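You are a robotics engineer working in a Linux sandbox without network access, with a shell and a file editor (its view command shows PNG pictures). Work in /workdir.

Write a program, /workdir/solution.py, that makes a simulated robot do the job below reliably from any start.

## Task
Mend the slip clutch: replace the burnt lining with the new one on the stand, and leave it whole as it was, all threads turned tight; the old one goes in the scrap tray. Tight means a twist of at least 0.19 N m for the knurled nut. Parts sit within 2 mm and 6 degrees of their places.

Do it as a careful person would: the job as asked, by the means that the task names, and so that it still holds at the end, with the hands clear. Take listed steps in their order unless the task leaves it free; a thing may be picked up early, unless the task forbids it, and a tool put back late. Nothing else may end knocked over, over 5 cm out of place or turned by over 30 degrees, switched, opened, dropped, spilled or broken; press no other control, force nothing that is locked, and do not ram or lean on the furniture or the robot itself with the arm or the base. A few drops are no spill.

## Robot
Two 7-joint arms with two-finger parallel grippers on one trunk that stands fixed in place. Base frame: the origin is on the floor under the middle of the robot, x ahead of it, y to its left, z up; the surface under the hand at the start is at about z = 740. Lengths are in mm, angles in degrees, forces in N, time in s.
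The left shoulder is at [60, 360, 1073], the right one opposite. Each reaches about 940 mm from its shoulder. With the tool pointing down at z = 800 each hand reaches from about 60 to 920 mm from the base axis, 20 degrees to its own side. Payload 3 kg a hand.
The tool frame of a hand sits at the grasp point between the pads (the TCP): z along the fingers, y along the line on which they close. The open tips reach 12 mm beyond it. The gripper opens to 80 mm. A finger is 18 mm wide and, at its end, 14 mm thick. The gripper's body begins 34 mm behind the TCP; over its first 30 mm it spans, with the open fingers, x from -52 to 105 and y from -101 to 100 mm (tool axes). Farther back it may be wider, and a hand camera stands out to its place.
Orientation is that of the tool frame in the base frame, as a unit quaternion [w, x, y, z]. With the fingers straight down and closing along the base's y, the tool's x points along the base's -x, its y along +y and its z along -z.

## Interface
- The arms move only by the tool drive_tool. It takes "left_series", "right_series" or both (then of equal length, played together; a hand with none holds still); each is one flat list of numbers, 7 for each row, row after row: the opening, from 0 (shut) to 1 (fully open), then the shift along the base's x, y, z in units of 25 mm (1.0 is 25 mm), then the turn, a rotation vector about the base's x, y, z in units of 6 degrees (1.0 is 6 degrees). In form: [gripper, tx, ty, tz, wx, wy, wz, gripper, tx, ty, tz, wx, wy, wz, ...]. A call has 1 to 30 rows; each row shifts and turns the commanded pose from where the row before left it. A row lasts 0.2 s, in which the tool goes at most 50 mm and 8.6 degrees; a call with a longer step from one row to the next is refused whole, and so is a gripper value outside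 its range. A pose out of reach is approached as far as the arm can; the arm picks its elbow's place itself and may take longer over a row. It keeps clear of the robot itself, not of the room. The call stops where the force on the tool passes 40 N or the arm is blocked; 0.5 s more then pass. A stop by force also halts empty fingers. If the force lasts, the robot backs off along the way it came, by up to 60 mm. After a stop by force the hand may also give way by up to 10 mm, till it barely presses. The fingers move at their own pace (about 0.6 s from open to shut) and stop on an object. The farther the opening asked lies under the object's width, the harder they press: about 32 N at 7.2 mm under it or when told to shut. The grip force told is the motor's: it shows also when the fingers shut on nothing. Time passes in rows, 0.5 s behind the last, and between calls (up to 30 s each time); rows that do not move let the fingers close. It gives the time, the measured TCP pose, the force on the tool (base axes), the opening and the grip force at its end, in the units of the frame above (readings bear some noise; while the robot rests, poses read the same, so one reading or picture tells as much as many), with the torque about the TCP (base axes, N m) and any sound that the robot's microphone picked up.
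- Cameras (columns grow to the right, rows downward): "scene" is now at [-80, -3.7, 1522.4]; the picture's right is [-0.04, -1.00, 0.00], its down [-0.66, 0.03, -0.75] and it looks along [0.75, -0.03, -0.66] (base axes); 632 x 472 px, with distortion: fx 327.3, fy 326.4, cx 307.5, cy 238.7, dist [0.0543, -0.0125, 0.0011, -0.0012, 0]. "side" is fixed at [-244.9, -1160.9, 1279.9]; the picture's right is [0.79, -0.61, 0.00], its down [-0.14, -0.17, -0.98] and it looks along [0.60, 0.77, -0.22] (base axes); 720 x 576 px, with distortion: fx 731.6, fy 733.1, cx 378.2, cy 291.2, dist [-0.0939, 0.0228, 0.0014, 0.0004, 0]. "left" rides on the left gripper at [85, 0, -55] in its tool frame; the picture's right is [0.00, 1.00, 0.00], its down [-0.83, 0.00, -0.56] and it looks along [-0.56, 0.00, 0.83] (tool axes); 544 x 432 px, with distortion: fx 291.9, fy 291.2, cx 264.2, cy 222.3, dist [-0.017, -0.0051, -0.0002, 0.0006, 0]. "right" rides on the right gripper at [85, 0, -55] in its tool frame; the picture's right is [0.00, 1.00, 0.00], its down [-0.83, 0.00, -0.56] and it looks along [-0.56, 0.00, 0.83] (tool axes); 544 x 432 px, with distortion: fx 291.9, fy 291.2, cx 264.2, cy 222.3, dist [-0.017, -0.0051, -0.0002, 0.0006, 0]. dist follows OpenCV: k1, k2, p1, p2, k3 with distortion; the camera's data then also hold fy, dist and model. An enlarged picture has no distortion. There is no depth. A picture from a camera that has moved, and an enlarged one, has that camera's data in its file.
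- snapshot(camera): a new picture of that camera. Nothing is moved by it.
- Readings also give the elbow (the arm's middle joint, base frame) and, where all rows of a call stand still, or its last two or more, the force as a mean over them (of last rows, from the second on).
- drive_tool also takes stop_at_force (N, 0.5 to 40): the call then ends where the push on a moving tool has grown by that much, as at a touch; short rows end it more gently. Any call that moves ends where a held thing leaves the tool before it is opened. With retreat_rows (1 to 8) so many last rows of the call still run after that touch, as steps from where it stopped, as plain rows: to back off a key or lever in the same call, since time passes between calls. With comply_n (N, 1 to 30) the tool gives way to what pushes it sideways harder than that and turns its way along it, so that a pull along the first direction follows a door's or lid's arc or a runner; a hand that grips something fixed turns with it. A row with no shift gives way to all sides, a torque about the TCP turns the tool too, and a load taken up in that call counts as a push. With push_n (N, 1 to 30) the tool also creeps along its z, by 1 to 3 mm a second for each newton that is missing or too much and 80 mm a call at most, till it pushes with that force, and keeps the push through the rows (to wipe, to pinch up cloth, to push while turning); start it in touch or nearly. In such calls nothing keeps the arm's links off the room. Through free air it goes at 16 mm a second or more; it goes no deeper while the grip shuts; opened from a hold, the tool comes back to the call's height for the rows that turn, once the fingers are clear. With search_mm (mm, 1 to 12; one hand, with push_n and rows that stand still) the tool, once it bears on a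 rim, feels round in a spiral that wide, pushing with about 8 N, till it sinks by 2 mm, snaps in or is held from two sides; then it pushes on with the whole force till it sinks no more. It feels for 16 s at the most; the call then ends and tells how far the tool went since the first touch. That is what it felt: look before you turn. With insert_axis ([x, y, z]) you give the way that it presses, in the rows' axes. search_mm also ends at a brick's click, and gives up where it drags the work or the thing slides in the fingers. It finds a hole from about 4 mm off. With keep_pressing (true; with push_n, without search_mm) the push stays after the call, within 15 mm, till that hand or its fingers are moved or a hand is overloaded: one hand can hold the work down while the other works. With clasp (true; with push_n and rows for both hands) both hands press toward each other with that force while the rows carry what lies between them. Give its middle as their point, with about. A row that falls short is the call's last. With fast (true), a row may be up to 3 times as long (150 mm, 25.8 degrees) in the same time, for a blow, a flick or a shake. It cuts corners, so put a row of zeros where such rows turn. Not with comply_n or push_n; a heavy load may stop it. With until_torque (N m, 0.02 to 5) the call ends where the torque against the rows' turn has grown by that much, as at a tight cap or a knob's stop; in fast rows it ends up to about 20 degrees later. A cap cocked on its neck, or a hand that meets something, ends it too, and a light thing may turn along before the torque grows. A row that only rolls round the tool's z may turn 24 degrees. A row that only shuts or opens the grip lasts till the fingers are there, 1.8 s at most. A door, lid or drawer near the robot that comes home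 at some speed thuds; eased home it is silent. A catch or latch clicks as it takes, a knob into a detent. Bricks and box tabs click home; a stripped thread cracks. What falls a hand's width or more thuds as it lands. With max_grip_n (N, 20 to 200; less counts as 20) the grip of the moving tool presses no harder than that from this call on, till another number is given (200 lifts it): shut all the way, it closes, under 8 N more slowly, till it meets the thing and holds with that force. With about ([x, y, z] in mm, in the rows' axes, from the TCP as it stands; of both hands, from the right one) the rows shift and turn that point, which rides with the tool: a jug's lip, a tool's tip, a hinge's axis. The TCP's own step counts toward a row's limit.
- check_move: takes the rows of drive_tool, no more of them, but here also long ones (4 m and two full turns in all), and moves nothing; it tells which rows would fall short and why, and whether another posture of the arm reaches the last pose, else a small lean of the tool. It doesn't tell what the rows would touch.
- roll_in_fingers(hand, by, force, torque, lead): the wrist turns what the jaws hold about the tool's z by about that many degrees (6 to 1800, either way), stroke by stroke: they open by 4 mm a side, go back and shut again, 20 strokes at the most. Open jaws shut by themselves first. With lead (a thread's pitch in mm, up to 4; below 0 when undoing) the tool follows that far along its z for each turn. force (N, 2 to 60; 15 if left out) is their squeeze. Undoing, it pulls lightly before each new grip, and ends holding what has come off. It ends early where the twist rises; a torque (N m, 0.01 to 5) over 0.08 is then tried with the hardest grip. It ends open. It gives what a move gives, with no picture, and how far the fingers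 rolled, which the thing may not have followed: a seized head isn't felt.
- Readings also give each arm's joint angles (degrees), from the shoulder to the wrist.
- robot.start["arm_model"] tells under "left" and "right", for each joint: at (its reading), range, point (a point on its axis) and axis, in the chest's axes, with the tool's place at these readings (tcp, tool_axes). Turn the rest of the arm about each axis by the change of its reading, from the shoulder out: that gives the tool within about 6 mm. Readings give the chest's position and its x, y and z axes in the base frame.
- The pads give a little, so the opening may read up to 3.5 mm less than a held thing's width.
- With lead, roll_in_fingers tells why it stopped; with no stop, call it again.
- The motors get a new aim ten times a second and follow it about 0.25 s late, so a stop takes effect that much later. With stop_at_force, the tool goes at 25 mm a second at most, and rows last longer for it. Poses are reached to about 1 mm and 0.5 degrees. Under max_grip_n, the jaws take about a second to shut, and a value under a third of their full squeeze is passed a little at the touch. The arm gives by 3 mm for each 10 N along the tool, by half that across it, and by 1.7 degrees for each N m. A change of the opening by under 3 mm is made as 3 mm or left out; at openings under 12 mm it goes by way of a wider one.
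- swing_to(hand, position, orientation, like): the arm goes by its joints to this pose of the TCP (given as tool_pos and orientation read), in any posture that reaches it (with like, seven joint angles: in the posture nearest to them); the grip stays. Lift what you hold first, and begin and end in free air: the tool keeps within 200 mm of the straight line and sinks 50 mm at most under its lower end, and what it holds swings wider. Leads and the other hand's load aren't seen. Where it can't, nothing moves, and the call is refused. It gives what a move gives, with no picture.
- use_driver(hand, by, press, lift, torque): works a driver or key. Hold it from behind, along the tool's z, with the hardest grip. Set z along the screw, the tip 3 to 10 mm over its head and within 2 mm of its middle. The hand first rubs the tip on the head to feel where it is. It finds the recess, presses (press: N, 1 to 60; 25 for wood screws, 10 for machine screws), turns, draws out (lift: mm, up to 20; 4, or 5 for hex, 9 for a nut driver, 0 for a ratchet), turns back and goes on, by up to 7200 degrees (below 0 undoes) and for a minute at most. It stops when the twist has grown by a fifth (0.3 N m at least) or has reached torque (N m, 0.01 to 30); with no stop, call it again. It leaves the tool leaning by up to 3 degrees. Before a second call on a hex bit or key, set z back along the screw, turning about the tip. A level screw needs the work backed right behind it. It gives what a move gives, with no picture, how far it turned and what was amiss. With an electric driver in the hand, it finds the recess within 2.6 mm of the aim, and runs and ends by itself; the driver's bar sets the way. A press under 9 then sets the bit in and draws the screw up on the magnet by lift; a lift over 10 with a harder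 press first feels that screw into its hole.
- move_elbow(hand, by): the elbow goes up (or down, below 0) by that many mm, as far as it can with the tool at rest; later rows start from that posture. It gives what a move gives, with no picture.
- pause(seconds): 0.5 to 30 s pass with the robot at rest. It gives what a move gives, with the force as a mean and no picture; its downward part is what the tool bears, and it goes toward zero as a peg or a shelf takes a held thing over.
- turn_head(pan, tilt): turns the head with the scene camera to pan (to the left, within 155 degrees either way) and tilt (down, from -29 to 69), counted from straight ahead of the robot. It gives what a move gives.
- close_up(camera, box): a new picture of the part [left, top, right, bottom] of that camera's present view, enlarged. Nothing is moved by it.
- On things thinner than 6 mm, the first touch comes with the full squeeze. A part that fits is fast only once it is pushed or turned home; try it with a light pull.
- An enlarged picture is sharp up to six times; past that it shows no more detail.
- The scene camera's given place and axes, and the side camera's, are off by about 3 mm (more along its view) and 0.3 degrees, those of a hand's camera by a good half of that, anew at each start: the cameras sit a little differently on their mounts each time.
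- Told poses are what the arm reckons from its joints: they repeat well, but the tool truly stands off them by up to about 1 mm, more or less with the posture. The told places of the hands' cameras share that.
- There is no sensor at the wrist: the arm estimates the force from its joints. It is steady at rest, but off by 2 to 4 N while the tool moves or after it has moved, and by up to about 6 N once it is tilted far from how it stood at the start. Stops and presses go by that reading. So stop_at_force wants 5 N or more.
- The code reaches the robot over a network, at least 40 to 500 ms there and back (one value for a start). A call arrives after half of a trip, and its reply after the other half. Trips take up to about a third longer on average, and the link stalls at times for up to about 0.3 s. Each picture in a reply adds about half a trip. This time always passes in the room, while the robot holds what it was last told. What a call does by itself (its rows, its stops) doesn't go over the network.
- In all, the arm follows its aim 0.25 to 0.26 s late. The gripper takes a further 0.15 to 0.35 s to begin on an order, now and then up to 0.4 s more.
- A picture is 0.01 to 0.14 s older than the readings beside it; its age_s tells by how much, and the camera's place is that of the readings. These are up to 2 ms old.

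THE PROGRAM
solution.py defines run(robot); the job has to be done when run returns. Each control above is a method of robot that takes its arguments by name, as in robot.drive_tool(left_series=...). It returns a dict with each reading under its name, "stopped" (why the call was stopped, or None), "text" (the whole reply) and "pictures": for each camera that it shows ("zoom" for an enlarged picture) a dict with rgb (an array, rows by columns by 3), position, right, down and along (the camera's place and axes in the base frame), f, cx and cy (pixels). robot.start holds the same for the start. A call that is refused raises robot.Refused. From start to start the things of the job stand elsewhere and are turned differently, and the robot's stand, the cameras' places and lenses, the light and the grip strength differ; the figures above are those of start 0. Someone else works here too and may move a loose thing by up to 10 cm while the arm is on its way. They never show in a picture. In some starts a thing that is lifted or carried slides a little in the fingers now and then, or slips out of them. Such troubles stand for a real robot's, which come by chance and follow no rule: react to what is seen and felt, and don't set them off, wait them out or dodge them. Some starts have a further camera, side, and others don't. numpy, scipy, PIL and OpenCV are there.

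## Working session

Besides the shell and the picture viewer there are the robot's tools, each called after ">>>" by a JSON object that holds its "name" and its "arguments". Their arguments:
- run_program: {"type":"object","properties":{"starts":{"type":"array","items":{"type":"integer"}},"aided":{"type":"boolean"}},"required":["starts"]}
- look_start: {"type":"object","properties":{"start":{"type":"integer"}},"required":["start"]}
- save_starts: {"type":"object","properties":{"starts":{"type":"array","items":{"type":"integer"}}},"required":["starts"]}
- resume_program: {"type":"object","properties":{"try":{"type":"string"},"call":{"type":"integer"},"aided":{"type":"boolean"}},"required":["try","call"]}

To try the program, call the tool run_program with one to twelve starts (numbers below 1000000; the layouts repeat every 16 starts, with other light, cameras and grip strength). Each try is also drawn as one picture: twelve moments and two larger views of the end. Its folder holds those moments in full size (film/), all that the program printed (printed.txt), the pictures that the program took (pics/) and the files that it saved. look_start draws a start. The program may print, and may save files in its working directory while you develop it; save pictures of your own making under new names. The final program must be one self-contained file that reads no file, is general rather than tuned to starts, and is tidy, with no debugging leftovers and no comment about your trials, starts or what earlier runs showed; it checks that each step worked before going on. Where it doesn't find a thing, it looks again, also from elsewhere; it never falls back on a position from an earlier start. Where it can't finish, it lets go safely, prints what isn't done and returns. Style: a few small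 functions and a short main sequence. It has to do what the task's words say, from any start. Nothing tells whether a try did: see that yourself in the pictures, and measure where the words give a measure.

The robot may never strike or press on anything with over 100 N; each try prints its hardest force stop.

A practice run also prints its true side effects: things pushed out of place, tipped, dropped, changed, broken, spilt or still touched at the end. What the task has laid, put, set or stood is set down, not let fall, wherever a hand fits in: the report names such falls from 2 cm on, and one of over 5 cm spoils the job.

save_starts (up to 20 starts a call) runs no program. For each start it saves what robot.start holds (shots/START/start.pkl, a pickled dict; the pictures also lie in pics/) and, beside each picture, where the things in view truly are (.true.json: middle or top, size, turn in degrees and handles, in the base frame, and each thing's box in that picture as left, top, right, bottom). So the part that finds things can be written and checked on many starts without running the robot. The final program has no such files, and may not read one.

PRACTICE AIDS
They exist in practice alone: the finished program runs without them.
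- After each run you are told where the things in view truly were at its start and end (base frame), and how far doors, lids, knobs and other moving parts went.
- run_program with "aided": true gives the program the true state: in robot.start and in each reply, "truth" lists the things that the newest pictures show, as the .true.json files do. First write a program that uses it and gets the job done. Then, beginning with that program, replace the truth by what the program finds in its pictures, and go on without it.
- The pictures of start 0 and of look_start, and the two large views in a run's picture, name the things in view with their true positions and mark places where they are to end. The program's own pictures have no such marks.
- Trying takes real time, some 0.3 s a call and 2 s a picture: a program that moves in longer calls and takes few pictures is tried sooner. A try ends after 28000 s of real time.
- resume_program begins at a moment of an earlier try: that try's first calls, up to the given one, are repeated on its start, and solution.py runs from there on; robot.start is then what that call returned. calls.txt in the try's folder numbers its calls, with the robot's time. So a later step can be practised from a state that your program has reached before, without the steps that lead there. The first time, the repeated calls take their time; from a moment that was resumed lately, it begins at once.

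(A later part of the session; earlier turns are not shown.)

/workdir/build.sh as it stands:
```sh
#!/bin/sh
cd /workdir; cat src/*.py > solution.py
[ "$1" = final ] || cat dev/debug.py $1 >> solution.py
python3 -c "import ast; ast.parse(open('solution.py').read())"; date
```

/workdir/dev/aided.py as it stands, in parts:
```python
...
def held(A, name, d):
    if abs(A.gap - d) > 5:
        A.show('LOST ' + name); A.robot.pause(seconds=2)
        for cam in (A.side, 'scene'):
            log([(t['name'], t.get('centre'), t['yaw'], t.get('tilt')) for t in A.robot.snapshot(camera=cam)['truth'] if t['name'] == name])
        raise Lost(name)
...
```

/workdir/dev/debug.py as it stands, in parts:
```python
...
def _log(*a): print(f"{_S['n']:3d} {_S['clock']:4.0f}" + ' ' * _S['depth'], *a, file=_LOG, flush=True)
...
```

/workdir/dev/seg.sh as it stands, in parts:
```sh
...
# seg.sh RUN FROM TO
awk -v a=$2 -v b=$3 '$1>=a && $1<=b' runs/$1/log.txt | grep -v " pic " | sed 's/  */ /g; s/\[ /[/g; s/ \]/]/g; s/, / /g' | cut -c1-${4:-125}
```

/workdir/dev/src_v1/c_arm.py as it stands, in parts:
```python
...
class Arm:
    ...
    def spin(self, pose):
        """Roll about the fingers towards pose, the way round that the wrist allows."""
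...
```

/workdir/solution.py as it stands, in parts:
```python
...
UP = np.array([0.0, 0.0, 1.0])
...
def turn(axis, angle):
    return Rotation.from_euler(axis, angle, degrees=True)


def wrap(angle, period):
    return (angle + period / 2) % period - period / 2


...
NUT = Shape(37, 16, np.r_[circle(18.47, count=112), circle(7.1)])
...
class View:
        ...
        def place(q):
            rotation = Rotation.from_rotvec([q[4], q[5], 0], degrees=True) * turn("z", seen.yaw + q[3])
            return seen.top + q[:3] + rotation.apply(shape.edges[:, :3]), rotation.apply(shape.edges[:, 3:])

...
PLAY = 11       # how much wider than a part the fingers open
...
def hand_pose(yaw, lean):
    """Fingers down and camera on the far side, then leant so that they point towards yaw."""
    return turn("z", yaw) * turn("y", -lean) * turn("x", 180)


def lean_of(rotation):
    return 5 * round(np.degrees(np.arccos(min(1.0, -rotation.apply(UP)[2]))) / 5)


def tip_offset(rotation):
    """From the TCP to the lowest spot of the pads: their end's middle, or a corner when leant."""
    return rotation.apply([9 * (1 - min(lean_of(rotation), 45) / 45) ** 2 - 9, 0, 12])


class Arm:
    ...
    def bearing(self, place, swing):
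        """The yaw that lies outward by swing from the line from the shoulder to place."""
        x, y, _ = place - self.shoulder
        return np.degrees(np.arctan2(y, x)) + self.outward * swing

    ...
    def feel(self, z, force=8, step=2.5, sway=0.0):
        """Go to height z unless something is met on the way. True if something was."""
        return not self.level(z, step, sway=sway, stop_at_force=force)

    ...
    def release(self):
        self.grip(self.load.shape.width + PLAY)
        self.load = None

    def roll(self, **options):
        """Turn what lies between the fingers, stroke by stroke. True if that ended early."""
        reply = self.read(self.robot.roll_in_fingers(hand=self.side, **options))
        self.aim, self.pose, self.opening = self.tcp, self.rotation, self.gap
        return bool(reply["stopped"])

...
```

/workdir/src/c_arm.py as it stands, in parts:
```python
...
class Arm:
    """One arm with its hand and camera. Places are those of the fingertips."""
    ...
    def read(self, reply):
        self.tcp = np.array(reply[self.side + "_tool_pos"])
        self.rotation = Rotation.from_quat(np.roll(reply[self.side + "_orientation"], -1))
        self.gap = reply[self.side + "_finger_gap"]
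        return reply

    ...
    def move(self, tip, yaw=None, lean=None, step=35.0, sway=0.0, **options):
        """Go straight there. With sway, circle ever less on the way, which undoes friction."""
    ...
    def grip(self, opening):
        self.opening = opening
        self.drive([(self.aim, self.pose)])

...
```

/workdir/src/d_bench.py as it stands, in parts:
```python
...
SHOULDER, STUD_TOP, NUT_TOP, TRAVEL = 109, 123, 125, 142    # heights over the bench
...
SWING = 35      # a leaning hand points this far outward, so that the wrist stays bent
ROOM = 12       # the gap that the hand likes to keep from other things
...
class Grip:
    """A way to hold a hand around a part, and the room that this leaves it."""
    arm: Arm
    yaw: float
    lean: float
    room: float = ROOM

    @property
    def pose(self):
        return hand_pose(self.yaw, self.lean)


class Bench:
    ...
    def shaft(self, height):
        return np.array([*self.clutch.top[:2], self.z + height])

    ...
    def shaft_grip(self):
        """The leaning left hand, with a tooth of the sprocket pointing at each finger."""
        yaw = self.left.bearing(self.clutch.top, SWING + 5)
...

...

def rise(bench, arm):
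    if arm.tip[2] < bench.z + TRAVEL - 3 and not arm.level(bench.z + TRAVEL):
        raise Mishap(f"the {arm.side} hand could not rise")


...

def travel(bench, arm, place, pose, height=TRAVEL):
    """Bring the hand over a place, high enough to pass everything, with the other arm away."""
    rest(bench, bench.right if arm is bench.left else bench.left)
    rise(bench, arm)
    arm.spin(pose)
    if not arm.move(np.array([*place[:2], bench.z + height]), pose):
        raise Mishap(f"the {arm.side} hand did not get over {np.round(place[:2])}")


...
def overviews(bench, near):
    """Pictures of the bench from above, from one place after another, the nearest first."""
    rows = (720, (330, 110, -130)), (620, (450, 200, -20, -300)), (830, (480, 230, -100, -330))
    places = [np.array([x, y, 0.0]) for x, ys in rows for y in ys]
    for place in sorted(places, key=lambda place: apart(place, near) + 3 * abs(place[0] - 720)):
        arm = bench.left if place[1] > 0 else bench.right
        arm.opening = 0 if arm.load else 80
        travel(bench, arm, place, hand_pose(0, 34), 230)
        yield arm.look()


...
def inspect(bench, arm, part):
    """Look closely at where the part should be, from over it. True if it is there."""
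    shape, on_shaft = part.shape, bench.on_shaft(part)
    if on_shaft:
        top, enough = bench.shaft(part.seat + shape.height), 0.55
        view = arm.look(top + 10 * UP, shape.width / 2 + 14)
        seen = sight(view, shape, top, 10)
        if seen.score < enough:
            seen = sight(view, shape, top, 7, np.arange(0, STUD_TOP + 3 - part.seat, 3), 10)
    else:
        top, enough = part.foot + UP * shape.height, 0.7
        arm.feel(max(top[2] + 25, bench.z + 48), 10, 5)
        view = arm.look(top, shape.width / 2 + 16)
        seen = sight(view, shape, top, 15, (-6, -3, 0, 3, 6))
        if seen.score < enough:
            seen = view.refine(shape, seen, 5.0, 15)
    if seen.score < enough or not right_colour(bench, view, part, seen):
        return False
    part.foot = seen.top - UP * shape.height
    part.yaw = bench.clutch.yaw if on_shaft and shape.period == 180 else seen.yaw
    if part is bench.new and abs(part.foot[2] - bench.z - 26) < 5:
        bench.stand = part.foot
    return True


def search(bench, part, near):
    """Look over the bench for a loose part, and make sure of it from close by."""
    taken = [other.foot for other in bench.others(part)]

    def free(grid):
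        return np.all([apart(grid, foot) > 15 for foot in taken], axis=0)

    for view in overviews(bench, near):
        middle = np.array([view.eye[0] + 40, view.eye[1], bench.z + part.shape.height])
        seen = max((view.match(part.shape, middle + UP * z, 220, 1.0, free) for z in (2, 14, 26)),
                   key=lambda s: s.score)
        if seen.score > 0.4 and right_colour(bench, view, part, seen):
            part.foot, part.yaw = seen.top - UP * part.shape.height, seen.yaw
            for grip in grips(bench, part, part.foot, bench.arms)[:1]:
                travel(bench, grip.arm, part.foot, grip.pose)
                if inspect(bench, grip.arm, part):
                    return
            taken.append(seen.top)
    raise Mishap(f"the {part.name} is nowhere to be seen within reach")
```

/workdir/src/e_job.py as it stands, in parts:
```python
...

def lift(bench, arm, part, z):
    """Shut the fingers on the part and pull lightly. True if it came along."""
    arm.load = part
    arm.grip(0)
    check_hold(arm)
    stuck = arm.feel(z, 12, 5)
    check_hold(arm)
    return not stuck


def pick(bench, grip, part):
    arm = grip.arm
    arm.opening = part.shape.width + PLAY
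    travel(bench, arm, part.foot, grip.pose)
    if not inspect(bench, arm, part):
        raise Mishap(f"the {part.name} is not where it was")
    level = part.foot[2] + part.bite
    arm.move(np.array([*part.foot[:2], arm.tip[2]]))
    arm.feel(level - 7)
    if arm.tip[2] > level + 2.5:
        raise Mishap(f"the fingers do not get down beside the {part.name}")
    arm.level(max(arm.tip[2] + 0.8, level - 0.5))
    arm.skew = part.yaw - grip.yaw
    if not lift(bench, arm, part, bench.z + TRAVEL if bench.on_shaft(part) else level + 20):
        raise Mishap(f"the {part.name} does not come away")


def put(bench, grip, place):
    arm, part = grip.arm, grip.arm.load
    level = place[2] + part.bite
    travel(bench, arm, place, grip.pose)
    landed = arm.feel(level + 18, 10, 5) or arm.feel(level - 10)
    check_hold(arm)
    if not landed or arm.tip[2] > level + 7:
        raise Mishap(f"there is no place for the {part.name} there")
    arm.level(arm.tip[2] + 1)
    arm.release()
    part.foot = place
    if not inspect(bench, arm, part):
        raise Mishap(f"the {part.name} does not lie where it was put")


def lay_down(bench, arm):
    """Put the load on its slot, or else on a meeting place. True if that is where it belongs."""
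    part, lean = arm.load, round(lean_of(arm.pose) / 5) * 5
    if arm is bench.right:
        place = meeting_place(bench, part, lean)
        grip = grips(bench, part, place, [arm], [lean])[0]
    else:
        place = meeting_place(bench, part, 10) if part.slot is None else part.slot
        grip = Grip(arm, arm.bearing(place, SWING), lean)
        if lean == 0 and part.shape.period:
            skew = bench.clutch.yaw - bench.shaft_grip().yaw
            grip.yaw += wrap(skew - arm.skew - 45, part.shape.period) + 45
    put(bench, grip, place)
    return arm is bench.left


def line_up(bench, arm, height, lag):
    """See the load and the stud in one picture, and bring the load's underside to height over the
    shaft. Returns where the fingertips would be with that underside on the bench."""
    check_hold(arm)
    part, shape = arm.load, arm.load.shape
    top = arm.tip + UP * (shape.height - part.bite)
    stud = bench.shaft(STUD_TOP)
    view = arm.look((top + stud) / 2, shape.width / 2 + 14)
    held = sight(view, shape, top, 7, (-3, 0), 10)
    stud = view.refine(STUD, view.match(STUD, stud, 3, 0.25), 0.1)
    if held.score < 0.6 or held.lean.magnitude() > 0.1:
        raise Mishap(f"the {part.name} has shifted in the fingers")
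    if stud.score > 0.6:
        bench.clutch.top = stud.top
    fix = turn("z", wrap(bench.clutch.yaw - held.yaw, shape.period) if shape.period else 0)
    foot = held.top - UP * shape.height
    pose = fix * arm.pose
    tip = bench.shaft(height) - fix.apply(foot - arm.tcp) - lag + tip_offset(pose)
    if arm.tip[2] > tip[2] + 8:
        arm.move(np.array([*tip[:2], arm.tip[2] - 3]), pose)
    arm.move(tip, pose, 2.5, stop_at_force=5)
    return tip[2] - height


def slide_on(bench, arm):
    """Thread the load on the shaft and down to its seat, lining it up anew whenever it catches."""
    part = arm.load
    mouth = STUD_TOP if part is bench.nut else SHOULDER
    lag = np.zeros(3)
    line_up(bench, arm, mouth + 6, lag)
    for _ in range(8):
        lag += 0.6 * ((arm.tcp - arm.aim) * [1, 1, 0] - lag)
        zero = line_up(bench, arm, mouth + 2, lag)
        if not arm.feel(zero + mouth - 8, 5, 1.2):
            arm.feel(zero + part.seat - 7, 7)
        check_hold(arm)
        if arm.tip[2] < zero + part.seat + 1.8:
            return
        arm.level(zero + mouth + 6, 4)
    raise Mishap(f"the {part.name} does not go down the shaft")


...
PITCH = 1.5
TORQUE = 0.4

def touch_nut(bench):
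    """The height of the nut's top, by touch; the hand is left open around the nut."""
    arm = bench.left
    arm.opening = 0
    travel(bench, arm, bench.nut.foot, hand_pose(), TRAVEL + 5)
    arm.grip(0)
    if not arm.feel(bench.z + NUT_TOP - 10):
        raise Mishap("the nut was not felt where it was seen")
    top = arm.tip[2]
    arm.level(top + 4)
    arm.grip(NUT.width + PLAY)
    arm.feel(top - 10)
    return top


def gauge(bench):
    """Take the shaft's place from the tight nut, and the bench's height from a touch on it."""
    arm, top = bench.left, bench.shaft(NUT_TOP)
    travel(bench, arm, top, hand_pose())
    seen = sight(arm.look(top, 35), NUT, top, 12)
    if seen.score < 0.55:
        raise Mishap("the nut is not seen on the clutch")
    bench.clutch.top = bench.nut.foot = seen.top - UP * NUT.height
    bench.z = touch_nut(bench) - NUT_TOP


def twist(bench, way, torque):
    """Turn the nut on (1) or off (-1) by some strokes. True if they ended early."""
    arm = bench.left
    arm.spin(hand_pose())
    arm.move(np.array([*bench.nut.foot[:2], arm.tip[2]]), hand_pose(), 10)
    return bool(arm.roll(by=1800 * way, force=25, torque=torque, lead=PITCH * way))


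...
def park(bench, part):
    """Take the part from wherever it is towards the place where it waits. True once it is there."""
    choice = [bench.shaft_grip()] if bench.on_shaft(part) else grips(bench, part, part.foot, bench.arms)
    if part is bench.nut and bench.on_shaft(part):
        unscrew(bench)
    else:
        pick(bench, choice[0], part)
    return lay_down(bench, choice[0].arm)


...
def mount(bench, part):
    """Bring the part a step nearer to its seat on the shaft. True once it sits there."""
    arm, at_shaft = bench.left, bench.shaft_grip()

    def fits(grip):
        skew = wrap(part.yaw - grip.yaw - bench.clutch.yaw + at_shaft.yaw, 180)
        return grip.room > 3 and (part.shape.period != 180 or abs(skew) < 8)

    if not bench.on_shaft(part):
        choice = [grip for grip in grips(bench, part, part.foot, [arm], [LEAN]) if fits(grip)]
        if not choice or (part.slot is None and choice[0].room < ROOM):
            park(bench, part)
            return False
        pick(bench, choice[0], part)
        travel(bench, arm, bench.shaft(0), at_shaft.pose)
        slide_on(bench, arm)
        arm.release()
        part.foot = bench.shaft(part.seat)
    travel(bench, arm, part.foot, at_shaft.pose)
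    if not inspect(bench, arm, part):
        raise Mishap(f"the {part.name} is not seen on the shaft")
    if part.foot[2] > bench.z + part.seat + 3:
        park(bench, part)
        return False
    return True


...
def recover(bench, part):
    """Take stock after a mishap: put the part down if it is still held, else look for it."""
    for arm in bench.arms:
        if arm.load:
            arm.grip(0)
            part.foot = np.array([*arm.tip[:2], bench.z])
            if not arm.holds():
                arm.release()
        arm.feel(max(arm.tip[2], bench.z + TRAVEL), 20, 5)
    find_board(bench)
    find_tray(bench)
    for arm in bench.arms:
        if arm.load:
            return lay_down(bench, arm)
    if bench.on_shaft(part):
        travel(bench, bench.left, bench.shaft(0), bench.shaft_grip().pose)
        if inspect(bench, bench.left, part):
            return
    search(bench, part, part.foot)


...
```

```bash
cd /workdir && for s in 2 5; do sed -n '/MOUNT  knurled/,$p' runs/012_start$s/log.txt | grep -v " pic " | sed 's/  */ /g; s/\[ /[/g; s/ \]/]/g; s/, / /g' | cut -c1-135 | tail -n +$([ $s = 2 ] && echo 16 || echo 44); echo; done
```

```text
310 806 . l [790.9 101.5 883.1] (26,45) gap 36.8 f [0.9 1.2 1.1] [25 43 -3 88 -65 34 -79] 
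310 806 T knurled nut (790.0 101.0 884.0) -64.0 1
311 806 refine 37 <[789.55 101.23 890.76] yaw 0.0 s 1.00 lean [0.3 -0.6]> rough 0.94
311 806 refine 12 <[789.02 99.84 862.8] yaw 0.0 s 0.57 lean [-0. -0.]> rough 0.60
312 808 . l [791.5 101.8 878.] (26,45) gap 36.8 f [1.0 0.9 0.4] [25 44 -3 88 -66 34 -78] 
312 808 T knurled nut (791.0 102.0 879.0) -64.0 0
312 808 line_up -> 748.1
313 808 T knurled nut (791.0 102.0 879.0) -64.0 1
313 808 refine 37 <[790.68 101.51 885.62] yaw 0.0 s 1.00 lean [0.2 -0.6]> rough 0.94
313 808 refine 12 <[789.88 99.96 862.8] yaw 0.0 s 0.86 lean [-0. -0.]> rough 0.86
314 810 . l [790.5 100.8 874.6] (26,45) gap 36.8 f [1.1 1.5 0.5] [25 44 -3 88 -66 34 -78] 
314 810 T knurled nut (790.0 101.0 875.0) -64.0 1
314 810 line_up -> 748.0
315 813 . l [790.8 100.4 866.9] (26,45) gap 36.8 f [1.7 1.7 1.8] [26 45 -4 88 -66 33 -77] STOP
315 813 T knurled nut (790.0 100.0 867.0) -64.0 0
316 814 . l [790.8 101.4 866.7] (26,45) gap 47.8 f [1.7 1.6 1.8] [26 45 -4 88 -66 33 -77] 
317 815 . l [790.7 101.5 881.8] (26,45) gap 47.8 f [0.9 2.0 1.0] [25 43 -3 88 -65 34 -79] 
318 816 . l [790.8 101.1 881.8] (26,45) gap 47.8 f [0.8 1.9 1.1] [25 43 -3 88 -65 34 -79] 
319 816 refine 37 <[789.8 99.92 873.9] yaw 0.0 s 1.00 lean [0. -0.]> rough 0.94
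319 816 inspect -> True
319 816 mount -> True
319 816 TIGHTEN knurled nut
320 819 . l [789.6 101.2 886.4] (0,0) gap 0.0 f [2.0 2.1 0.7] [4 57 28 60 -24 68 -150] 
321 820 . l [790. 101.3 886.2] (0,0) gap 0.0 f [2.2 2.4 0.4] [4 57 27 60 -25 68 -150] 
322 822 . l [790.2 101. 875.3] (0,0) gap 0.0 f [1.1 2.6 1.3] [4 58 27 60 -25 67 -150] STOP
323 823 . l [790.2 101.2 879.2] (1,0) gap 0.0 f [0.8 2.1 0.1] [4 58 27 61 -25 67 -150] 
324 825 . l [790.2 101.2 879.2] (0,0) gap 48.2 f [0.7 2.0 0.2] [4 58 27 60 -25 67 -150] 
325 827 . l [789.8 100.8 865.5] (0,0) gap 48.2 f [0.1 0.8 0.8] [4 59 27 61 -25 66 -150] 
325 827 touch_nut -> 875.3
326 828 . l [789.9 100.9 865.6] (0,0) gap 48.2 f [0.2 0.9 1.0] [4 59 27 61 -25 66 -150] 
327 893 . l [789.8 100.2 861.7] (-40,0) gap 57.2 f [0.9 1.8 0.6] [2 60 31 60 -30 67 -189] 
327 893 >> ['fingers rolled: 940.0' 'strokes: 6']
327 893 T knurled nut (790.0 100.0 863.0) 75.0 0
328 895 . l [789.9 99.5 861.8] (0,0) gap 57.2 f [0.7 2.2 1.0] [5 59 26 61 -24 65 -150] 
329 961 . l [789.8 100.2 857.4] (-40,1) gap 57.0 f [0.7 1.1 0.1] [1 60 32 62 -30 65 -188] 
329 961 >> ['fingers rolled: 940.0' 'strokes: 6']
329 961 T knurled nut (790.0 100.0 858.0) -146.0 0
330 962 . l [790.1 100.5 858.1] (0,0) gap 57.0 f [0.4 1.3 1.5] [5 59 26 61 -24 65 -150] 
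331 1003 . l [789.8 99.4 856.8] (87,0) gap 57.2 f [1.0 1.1 0.6] [12 57 12 61 -12 63 -68] STOP
331 1003 >> ['fingers rolled: 309.0' 'strokes: 4' 'stopped: the twist at the wrist rose to the torque asked for']
331 1003 T knurled nut (790.0 100.0 857.0) -65.0 0
332 1005 . l [789.7 99.4 882.3] (87,0) gap 0.0 f [2.1 0.3 -0.2] [12 55 12 61 -12 65 -68] 
333 1007 . l [789.7 99.2 882.1] (-0,1) gap 0.0 f [1.1 2.1 1.1] [5 58 26 60 -24 68 -151] 
334 1008 . l [789.6 99.9 887.1] (0,0) gap 0.0 f [0.8 1.8 0.4] [5 57 26 60 -23 68 -151] 
335 1009 . l [789.6 99.9 886.9] (0,0) gap 0.0 f [0.8 1.8 0.4] [5 57 26 60 -23 68 -151] 
336 1012 . l [789.3 100. 864.6] (-0,0) gap 0.0 f [0.5 2.1 0.8] [5 58 26 61 -24 66 -151] STOP
337 1013 . l [789.4 99.6 868.6] (0,0) gap 0.0 f [1.0 1.9 -0.2] [5 58 26 61 -24 66 -151] 
338 1015 . l [789.5 99.6 868.9] (0,0) gap 48.2 f [1.1 1.9 -0.3] [5 58 26 61 -24 66 -151] 
339 1017 . l [789.3 99.5 854.5] (-0,0) gap 48.2 f [1.0 1.7 0.0] [5 59 25 61 -24 65 -151] 
339 1017 touch_nut -> 864.6
340 1018 . l [789.5 99.5 854.9] (0,0) gap 48.2 f [1.0 1.6 0.0] [5 59 25 61 -24 65 -151] 
341 1033 . l [789.3 100.3 854.9] (-22,0) gap 57.0 f [0.2 1.1 0.6] [3 60 28 61 -27 65 -172] STOP
341 1033 >> ['fingers rolled: 21.0' 'strokes: 2' 'stopped: the twist at the wrist rose to the torque asked for']
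341 1033 tighten -> True
342 1034 . l [789.3 100.3 881.5] (-22,0) gap 57.0 f [1.2 1.0 0.4] [3 58 29 61 -26 67 -172] 
343 1037 . l [599. 430.5 960.2] (10,0) gap 57.0 f [0.0 1.2 -0.7] [-36 7 29 126 -5 48 -174] 
343 1037 END cpu 9.227085657

471 1199 . l [789.2 50.4 860.7] (-40,1) gap 56.9 f [-1.6 -0.1 -1.5] [10 66 28 48 -26 72 -189] 
471 1199 >> ['fingers rolled: 940.0' 'strokes: 6']
471 1199 T knurled nut (790.0 50.0 863.0) 52.0 0
472 1201 . l [790.1 49.8 861.5] (-0,0) gap 56.9 f [-2.3 -1.7 0.6] [12 64 22 49 -22 70 -150] 
473 1268 . l [789.5 50.2 857.7] (-41,0) gap 57.2 f [-2.3 -1.3 -0.9] [10 66 28 49 -27 70 -190] 
473 1268 >> ['fingers rolled: 940.0' 'strokes: 6']
473 1268 T knurled nut (790.0 50.0 858.0) -170.0 0
474 1270 . l [789.6 50.9 857.9] (0,0) gap 57.2 f [0.1 0.6 2.2] [12 64 22 49 -22 70 -150] 
475 1308 . l [789.7 50.3 856.4] (111,0) gap 57.1 f [-1.7 0.2 -0.6] [20 63 7 50 -7 68 -44] STOP
475 1308 >> ['fingers rolled: 281.0' 'strokes: 4' 'stopped: the twist at the wrist rose to the torque asked for']
475 1308 T knurled nut (790.0 50.0 857.0) -87.0 0
476 1310 . l [789.8 50.2 881.1] (111,0) gap 0.0 f [-1.2 -0.7 0.9] [19 61 7 50 -7 70 -44] 
477 1312 . l [789.4 50.4 881.] (-0,0) gap 0.0 f [-0.8 -0.7 0.5] [12 62 23 50 -21 71 -150] 
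478 1313 . l [790.4 50.1 885.6] (0,0) gap 0.0 f [0.2 -0.6 -0.2] [12 63 23 49 -21 72 -150] 
479 1314 . l [790.3 50.2 885.6] (0,0) gap 0.0 f [0.1 -0.6 -0.2] [12 63 23 49 -21 72 -150] 
480 1317 . l [790.2 50.3 864.] (0,0) gap 0.0 f [-1.4 -1.9 2.2] [12 64 22 49 -22 70 -150] STOP
481 1318 . l [790.6 50.5 868.2] (0,0) gap 0.0 f [-0.5 -0.4 1.1] [12 64 22 49 -21 70 -150] 
482 1319 . l [789.9 49.5 868.3] (0,0) gap 48.4 f [-0.1 -0.3 0.2] [12 64 22 49 -21 70 -150] 
483 1321 . l [789.5 49.7 853.6] (0,0) gap 48.4 f [-2.4 -1.2 2.0] [12 65 22 50 -22 69 -150] 
483 1321 touch_nut -> 864.0
484 1322 . l [789.7 49.9 854.] (0,0) gap 48.4 f [-2.2 -1.1 2.0] [12 65 22 50 -22 69 -150] 
485 1346 . l [790.3 49.8 853.6] (155,0) gap 56.3 f [-2.2 -0.6 0.2] [23 63 1 50 -1 68 -2] STOP
485 1346 >> ['fingers rolled: 21.0' 'strokes: 2' 'stopped: the twist at the wrist rose to the torque asked for']
485 1346 tighten -> True
486 1348 . l [790.2 49.6 881.2] (155,0) gap 56.3 f [-2.8 0.1 -0.4] [22 61 1 49 -1 70 -2] 
487 1350 . l [789.7 49.4 879.9] (10,0) gap 56.3 f [-1.3 -0.8 -0.7] [13 63 21 48 -20 72 -141] 
488 1353 . l [599.9 428.9 958.8] (10,0) gap 56.3 f [-0.5 -1.4 1.1] [-30 7 23 126 -4 48 -175] 
488 1353 END cpu 12.529341511999998
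```

```bash
cd /workdir && cat > /tmp/x.py <<'E'

def _run(robot):
    robot.start['pictures'] = dict(robot.snapshot(camera='left')['pictures'])
    arm = Arm(robot, 'left')
    def tq(l):
        r = arm.read(robot.pause(seconds=1)); _log('RES', l, 'cmd %.1f' % arm.yaw, 'err %.1f' % (arm.rotation * arm.pose.inv()).as_rotvec(degrees=True)[2], r['left_wrist_torque'], r['left_grip_force'], [(t['yaw'], t['centre'][2]) for t in r['truth'] if t['name'] == 'knurled nut'])
    arm.move(arm.tip, 60); tq('open+')
    arm.move(arm.tip, 50); tq('open-')
    arm.grip(0); tq('shut')
    for d in (1, 1, 1, 2, 4, 10, 20):
        arm.move(arm.tip, arm.yaw - d); tq(-d)
    arm.grip(50); tq('open')
    arm.grip(0)
    for d in (1, 1, 1, 2, 4, 10, 20):
        arm.move(arm.tip, arm.yaw + d); tq(d)
    for d in (20, 10, 3, 2, 1, 1, 1, 1, 1, 2, 4):
        arm.move(arm.tip, arm.yaw - d); tq(-d)
E
./build.sh /tmp/x.py
```

```text
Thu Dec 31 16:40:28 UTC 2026
```

>>> {"name": "resume_program", "arguments": {"try": "010_start2", "call": 37, "aided": true}}

```text
start 2: the program ran to its end; ended at 160 s after 60 calls; force stops 0; side effects: cl nut is still touched; picture: runs/016_start2/film.png
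truly, at the start (base frame, mm): lining middle [762.0, -13.0, 769.0], turned -91.0 degrees; clutch sprocket middle [790.0, 100.0, 800.0], turned -90.0 degrees; lining middle [790.0, 100.0, 807.0], turned -90.0 degrees; pressure plate middle [790.0, 100.0, 814.0], turned -90.0 degrees; clutch spring middle [790.0, 100.0, 830.0], turned -90.0 degrees; keyed washer middle [790.0, 100.0, 845.0], turned -90.0 degrees; knurled nut middle [790.0, 100.0, 857.0], turned -90.0 degrees; burnt lining middle [790.0, 100.0, 793.0], turned -90.0 degrees; scrap tray top [680.0, -160.0, 744.0], turned -90.0 degrees; scrap tray middle [680.0, -160.0, 760.0], turned -90.0 degrees; stand middle [762.0, -13.0, 757.0], turned -91.0 degrees; ribbed board middle [760.0, 330.0, 747.0], turned -90.0 degrees
truly, at the end (base frame, mm): lining middle [762.0, -13.0, 769.0], turned -91.0 degrees; clutch sprocket middle [790.0, 100.0, 800.0], turned -90.0 degrees; lining middle [790.0, 100.0, 807.0], turned -90.0 degrees; pressure plate middle [790.0, 100.0, 814.0], turned -90.0 degrees; clutch spring middle [790.0, 100.0, 830.0], turned -90.0 degrees; keyed washer middle [790.0, 100.0, 845.0], turned -90.0 degrees; knurled nut middle [790.0, 100.0, 857.0], turned -90.0 degrees; burnt lining middle [790.0, 100.0, 793.0], turned -90.0 degrees; scrap tray top [680.0, -160.0, 744.0], turned -90.0 degrees; stand middle [762.0, -13.0, 757.0], turned -91.0 degrees; ribbed board middle [760.0, 330.0, 747.0], turned -90.0 degrees; scrap tray middle [680.0, -160.0, 760.0], turned -90.0 degrees; slip clutch leaflet middle [1096.0, 36.0, 873.0], turned -82.0 degrees
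```

```bash
cd /workdir && grep "RES\|CRASH\|Error\|heard" runs/016_start2/log.txt | cut -c1-150
```

```text
  3   72 RES open+ cmd 60.0 err 0.0 [-0.27, 0.05, 0.02] 0.0 [(-90.0, 857.0)]
  5   76 RES open- cmd 50.0 err -0.2 [0.03, 0.1, 0.06] 0.0 [(-90.0, 857.0)]
  7   79 RES shut cmd 50.0 err -0.1 [0.01, 0.1, 0.11] 34.6 [(-90.0, 857.0)]
  9   82 RES -1 cmd 49.0 err 0.0 [-0.06, -0.01, 0.17] 34.9 [(-90.0, 857.0)]
 11   85 RES -1 cmd 48.0 err 0.2 [-0.11, 0.04, 0.14] 35.2 [(-90.0, 857.0)]
 13   88 RES -1 cmd 47.0 err 0.3 [-0.1, -0.01, 0.18] 34.2 [(-90.0, 857.0)]
 15   91 RES -2 cmd 45.0 err 0.4 [-0.11, -0.08, 0.29] 34.7 [(-90.0, 857.0)]
 17   94 RES -4 cmd 41.0 err 0.9 [-0.08, -0.03, 0.58] 35.1 [(-90.0, 857.0)]
 19   97 RES -10 cmd 31.0 err 0.3 [-0.02, -0.11, 0.22] 35.2 [(-90.0, 857.0)]
 21  100 RES -20 cmd 11.0 err 0.5 [-0.22, -0.09, 0.27] 35.1 [(-90.0, 857.0)]
 23  104 RES open cmd 11.0 err 0.5 [-0.22, -0.09, -0.06] 0.0 [(-90.0, 857.0)]
 26  108 RES 1 cmd 12.0 err -0.3 [-0.2, -0.11, -0.26] 35.2 [(-90.0, 857.0)]
 28  111 RES 1 cmd 13.0 err -0.8 [-0.19, -0.11, -0.28] 35.1 [(-90.0, 857.0)]
 30  114 RES 1 cmd 14.0 err -0.9 [-0.11, -0.14, -0.29] 34.9 [(-90.0, 857.0)]
 32  117 RES 2 cmd 16.0 err -0.6 [-0.1, -0.17, -0.2] 34.9 [(-90.0, 857.0)]
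 34  120 RES 4 cmd 20.0 err -0.4 [-0.04, -0.09, -0.18] 35.3 [(-90.0, 857.0)]
 36  123 RES 10 cmd 30.0 err -0.7 [-0.02, -0.08, -0.14] 35.0 [(-82.0, 857.0)]
 38  126 RES 20 cmd 50.0 err -0.3 [-0.19, -0.12, 0.02] 35.1 [(-62.0, 857.0)]
 40  130 RES -20 cmd 30.0 err 0.4 [-0.1, -0.1, 0.29] 34.4 [(-81.0, 857.0)]
 42  133 RES -10 cmd 20.0 err 0.4 [-0.29, -0.12, 0.38] 35.0 [(-90.0, 857.0)]
 44  136 RES -3 cmd 17.0 err 0.8 [-0.28, -0.14, 0.6] 35.1 [(-90.0, 857.0)]
 46  139 RES -2 cmd 15.0 err 0.7 [-0.25, -0.01, 0.51] 35.2 [(-90.0, 857.0)]
 48  142 RES -1 cmd 14.0 err 0.7 [-0.24, -0.05, 0.52] 35.3 [(-90.0, 857.0)]
 50  145 RES -1 cmd 13.0 err 0.4 [-0.32, -0.01, 0.5] 35.2 [(-90.0, 857.0)]
 52  148 RES -1 cmd 12.0 err 0.6 [-0.32, 0.02, 0.49] 35.6 [(-90.0, 857.0)]
 54  151 RES -1 cmd 11.0 err 0.7 [-0.32, 0.03, 0.46] 34.7 [(-90.0, 857.0)]
 56  154 RES -1 cmd 10.0 err 0.4 [-0.28, 0.05, 0.43] 34.8 [(-90.0, 857.0)]
 58  156 RES -2 cmd 8.0 err 0.5 [-0.26, -0.03, 0.32] 34.4 [(-90.0, 857.0)]
 60  159 RES -4 cmd 4.0 err 0.2 [-0.17, 0.03, 0.09] 35.1 [(-90.0, 857.0)]
```

```bash
cd /workdir && python3 - <<'E'
def edit(p, *pairs):
    s=open(p).read()
    for a,b in pairs:
        assert a in s, a
        s=s.replace(a,b)
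    open(p,'w').write(s)
edit('src/d_bench.py',
("""    room: float = ROOM

    @property
    def pose(self):
        return hand_pose(self.yaw, self.lean)
""","""    room: float = ROOM
"""),
("""        rise(bench, arm)
        arm.spin(hand_pose(10 * arm.outward))
        arm.move(home, hand_pose(10 * arm.outward))
""","""        rise(bench, arm)
        arm.move(home, arm.bearing(home, SWING), 0)
"""),
("""def travel(bench, arm, place, pose, height=TRAVEL):
    \"\"\"Bring the hand over a place, high enough to pass everything, with the other arm away.\"\"\"
""","""def travel(bench, grip, place, height=TRAVEL):
    \"\"\"Bring the hand over a place, high enough to pass everything, with the other arm away.\"\"\"
    arm = grip.arm
"""),
("""    arm.spin(pose)
    if not arm.move(np.array([*place[:2], bench.z + height]), pose):""","""    if not arm.move(np.array([*place[:2], bench.z + height]), grip.yaw, grip.lean):"""),
("travel(bench, arm, place, hand_pose(0, 34), 230)","travel(bench, Grip(arm, arm.bearing(place, 25), 30), place, 230)"),
("travel(bench, grip.arm, part.foot, grip.pose)","travel(bench, grip, part.foot)"),
("""    part.yaw = bench.clutch.yaw if on_shaft and shape.period == 180 else seen.yaw
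""","""    if shape.period:
        keyed = on_shaft and shape.period == 180
        part.yaw += wrap((bench.clutch.yaw if keyed else seen.yaw) - part.yaw, shape.period)
"""),
)
edit('src/e_job.py',
("travel(bench, arm, part.foot, grip.pose)","travel(bench, grip, part.foot)"),
("""def lift(bench, arm, part, z):
    \"\"\"Shut the fingers on the part and pull lightly. True if it came along.\"\"\"
    arm.load = part
""","""def lift(grip, part, z):
    \"\"\"Shut the fingers on the part and pull it lightly up to z. True if it came along.\"\"\"
    arm = grip.arm
    arm.load, arm.grasp = part, grip
"""),
("stuck = arm.feel(z, 12, 5)","stuck = arm.feel(z, 10, 3)"),
("""    arm.skew = part.yaw - grip.yaw
    if not lift(bench, arm, part,""","""    if not lift(grip, part,"""),
("    arm.feel(level - 7)\n","    arm.feel(level - 8, 7)\n"),
("""    travel(bench, arm, place, grip.pose)
    landed = arm.feel(level + 18, 10, 5) or arm.feel(level - 10)""","""    travel(bench, grip, place)
    landed = arm.feel(level + 18, 10, 5) or arm.feel(level - 11, 7)"""),
("""    part.foot = place
""","""    part.foot, part.yaw = place, part.yaw + grip.yaw - arm.grasp.yaw
"""),
("round(lean_of(arm.pose) / 5) * 5","arm.grasp.lean"),
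("""            skew = bench.clutch.yaw - bench.shaft_grip().yaw
            grip.yaw += wrap(skew - arm.skew - 45, part.shape.period) + 45""","""            grip.yaw += wrap(-skew(bench, arm.grasp, part) - 45, part.shape.period) + 45"""),
("""def lay_down(bench, arm):""","""def skew(bench, grip, part):
    \"\"\"By how much the part, taken with this grip, would arrive turned at the shaft.\"\"\"
    return wrap(part.yaw - grip.yaw + bench.shaft_grip().yaw - bench.clutch.yaw, 180)


def lay_down(bench, arm):"""),
("def line_up(bench, arm, height, lag):","def line_up(bench, arm, height):"),
("""    fix = turn("z", wrap(bench.clutch.yaw - held.yaw, shape.period) if shape.period else 0)
    foot = held.top - UP * shape.height
    pose = fix * arm.pose
    tip = bench.shaft(height) - fix.apply(foot - arm.tcp) - lag + tip_offset(pose)
    if arm.tip[2] > tip[2] + 8:
        arm.move(np.array([*tip[:2], arm.tip[2] - 3]), pose)
    arm.move(tip, pose, 2.5, stop_at_force=5)
    return tip[2] - height
""","""    yaw = arm.yaw + (wrap(bench.clutch.yaw - held.yaw, shape.period) if shape.period else 0)
    x, y, z = arm.tip + bench.shaft(height + shape.height) - held.top
    arm.move(np.array([x, y, max(z, arm.tip[2] - 4)]), yaw)
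    arm.feel(z)
    return z - height
"""),
("""    lag = np.zeros(3)
    line_up(bench, arm, mouth + 6, lag)
    for _ in range(8):
        lag += 0.6 * ((arm.tcp - arm.aim) * [1, 1, 0] - lag)
        zero = line_up(bench, arm, mouth + 2, lag)
        if not arm.feel(zero + mouth - 8, 5, 1.2):
            arm.feel(zero + part.seat - 7, 7)
""","""    line_up(bench, arm, mouth + 6)
    for _ in range(6):
        zero = line_up(bench, arm, mouth + 1)
        if not arm.feel(zero + mouth - 5.5, 12, 0.3, sway=1.5):
            arm.feel(zero + part.seat - 8, 8, 1.5)
"""),
("travel(bench, arm, bench.nut.foot, hand_pose(), TRAVEL + 5)","travel(bench, Grip(arm, 0, 0), bench.axis, TRAVEL + 5)"),
("travel(bench, arm, top, hand_pose())","travel(bench, Grip(arm, 0, 0), top)"),
("bench.clutch.top = bench.nut.foot = seen.top - UP * NUT.height","bench.clutch.top = bench.axis = seen.top"),
("""    arm.spin(hand_pose())
    arm.move(np.array([*bench.nut.foot[:2], arm.tip[2]]), hand_pose(), 10)
    return bool(arm.roll(by=1800 * way, force=25, torque=torque, lead=PITCH * way))
""","""    return arm.roll(by=1800 * way, force=25, torque=torque, lead=PITCH * way)
"""),
("""    touch_nut(bench)
    for _ in range(6):
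        if twist(bench, -1, 0.6):
            level = arm.tip[2]
            if lift(bench, arm, bench.nut, bench.z + TRAVEL):
                return
            arm.release()
            arm.level(level)
""","""    for _ in range(8):
        if touch_nut(bench) > bench.z + bench.nut.seat + NUT.height - 1.5:
            if lift(Grip(arm, 0, 0), bench.nut, bench.z + TRAVEL):
                return
            arm.release()
            touch_nut(bench)
        twist(bench, -1, 0.6)
        arm.grip(NUT.width + PLAY)
"""),
("""        skew = wrap(part.yaw - grip.yaw - bench.clutch.yaw + at_shaft.yaw, 180)
        return grip.room > 3 and (part.shape.period != 180 or abs(skew) < 8)
""","""        roomy = grip.room > (ROOM if part.slot is None else 3)
        return roomy and (part.shape.period != 180 or abs(skew(bench, grip, part)) < 8)
"""),
("""        if not choice or (part.slot is None and choice[0].room < ROOM):""","        if not choice:"),
("""        pick(bench, choice[0], part)
        travel(bench, arm, bench.shaft(0), at_shaft.pose)""","""        pick(bench, min(choice, key=lambda grip: abs(skew(bench, grip, part)) / 3 - min(grip.room, ROOM)), part)
        travel(bench, at_shaft, bench.shaft(0), TRAVEL + part.bite)"""),
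("travel(bench, arm, part.foot, at_shaft.pose)","travel(bench, at_shaft, part.foot)"),
("""    touch_nut(bench)
    for _ in range(5):
        if twist(bench, 1, TORQUE):
            break
    return touch_nut(bench) < bench.z + NUT_TOP + 0.7 and twist(bench, 1, TORQUE)
""","""    down = touch_nut(bench) < bench.z + NUT_TOP + 1
    return twist(bench, 1, TORQUE) and down
"""),
("travel(bench, bench.left, bench.shaft(0), bench.shaft_grip().pose)","travel(bench, bench.shaft_grip(), bench.shaft(0))"),
)
E
cat > dev/edit.py <<'E'
def edit(p, *pairs):
    s=open(p).read()
    for a,b in pairs:
        assert a in s, a
        s=s.replace(a,b)
    open(p,'w').write(s)
E
./build.sh; python3 -m pyflakes solution.py 2>/dev/null | head
```

```text
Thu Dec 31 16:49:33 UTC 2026
```

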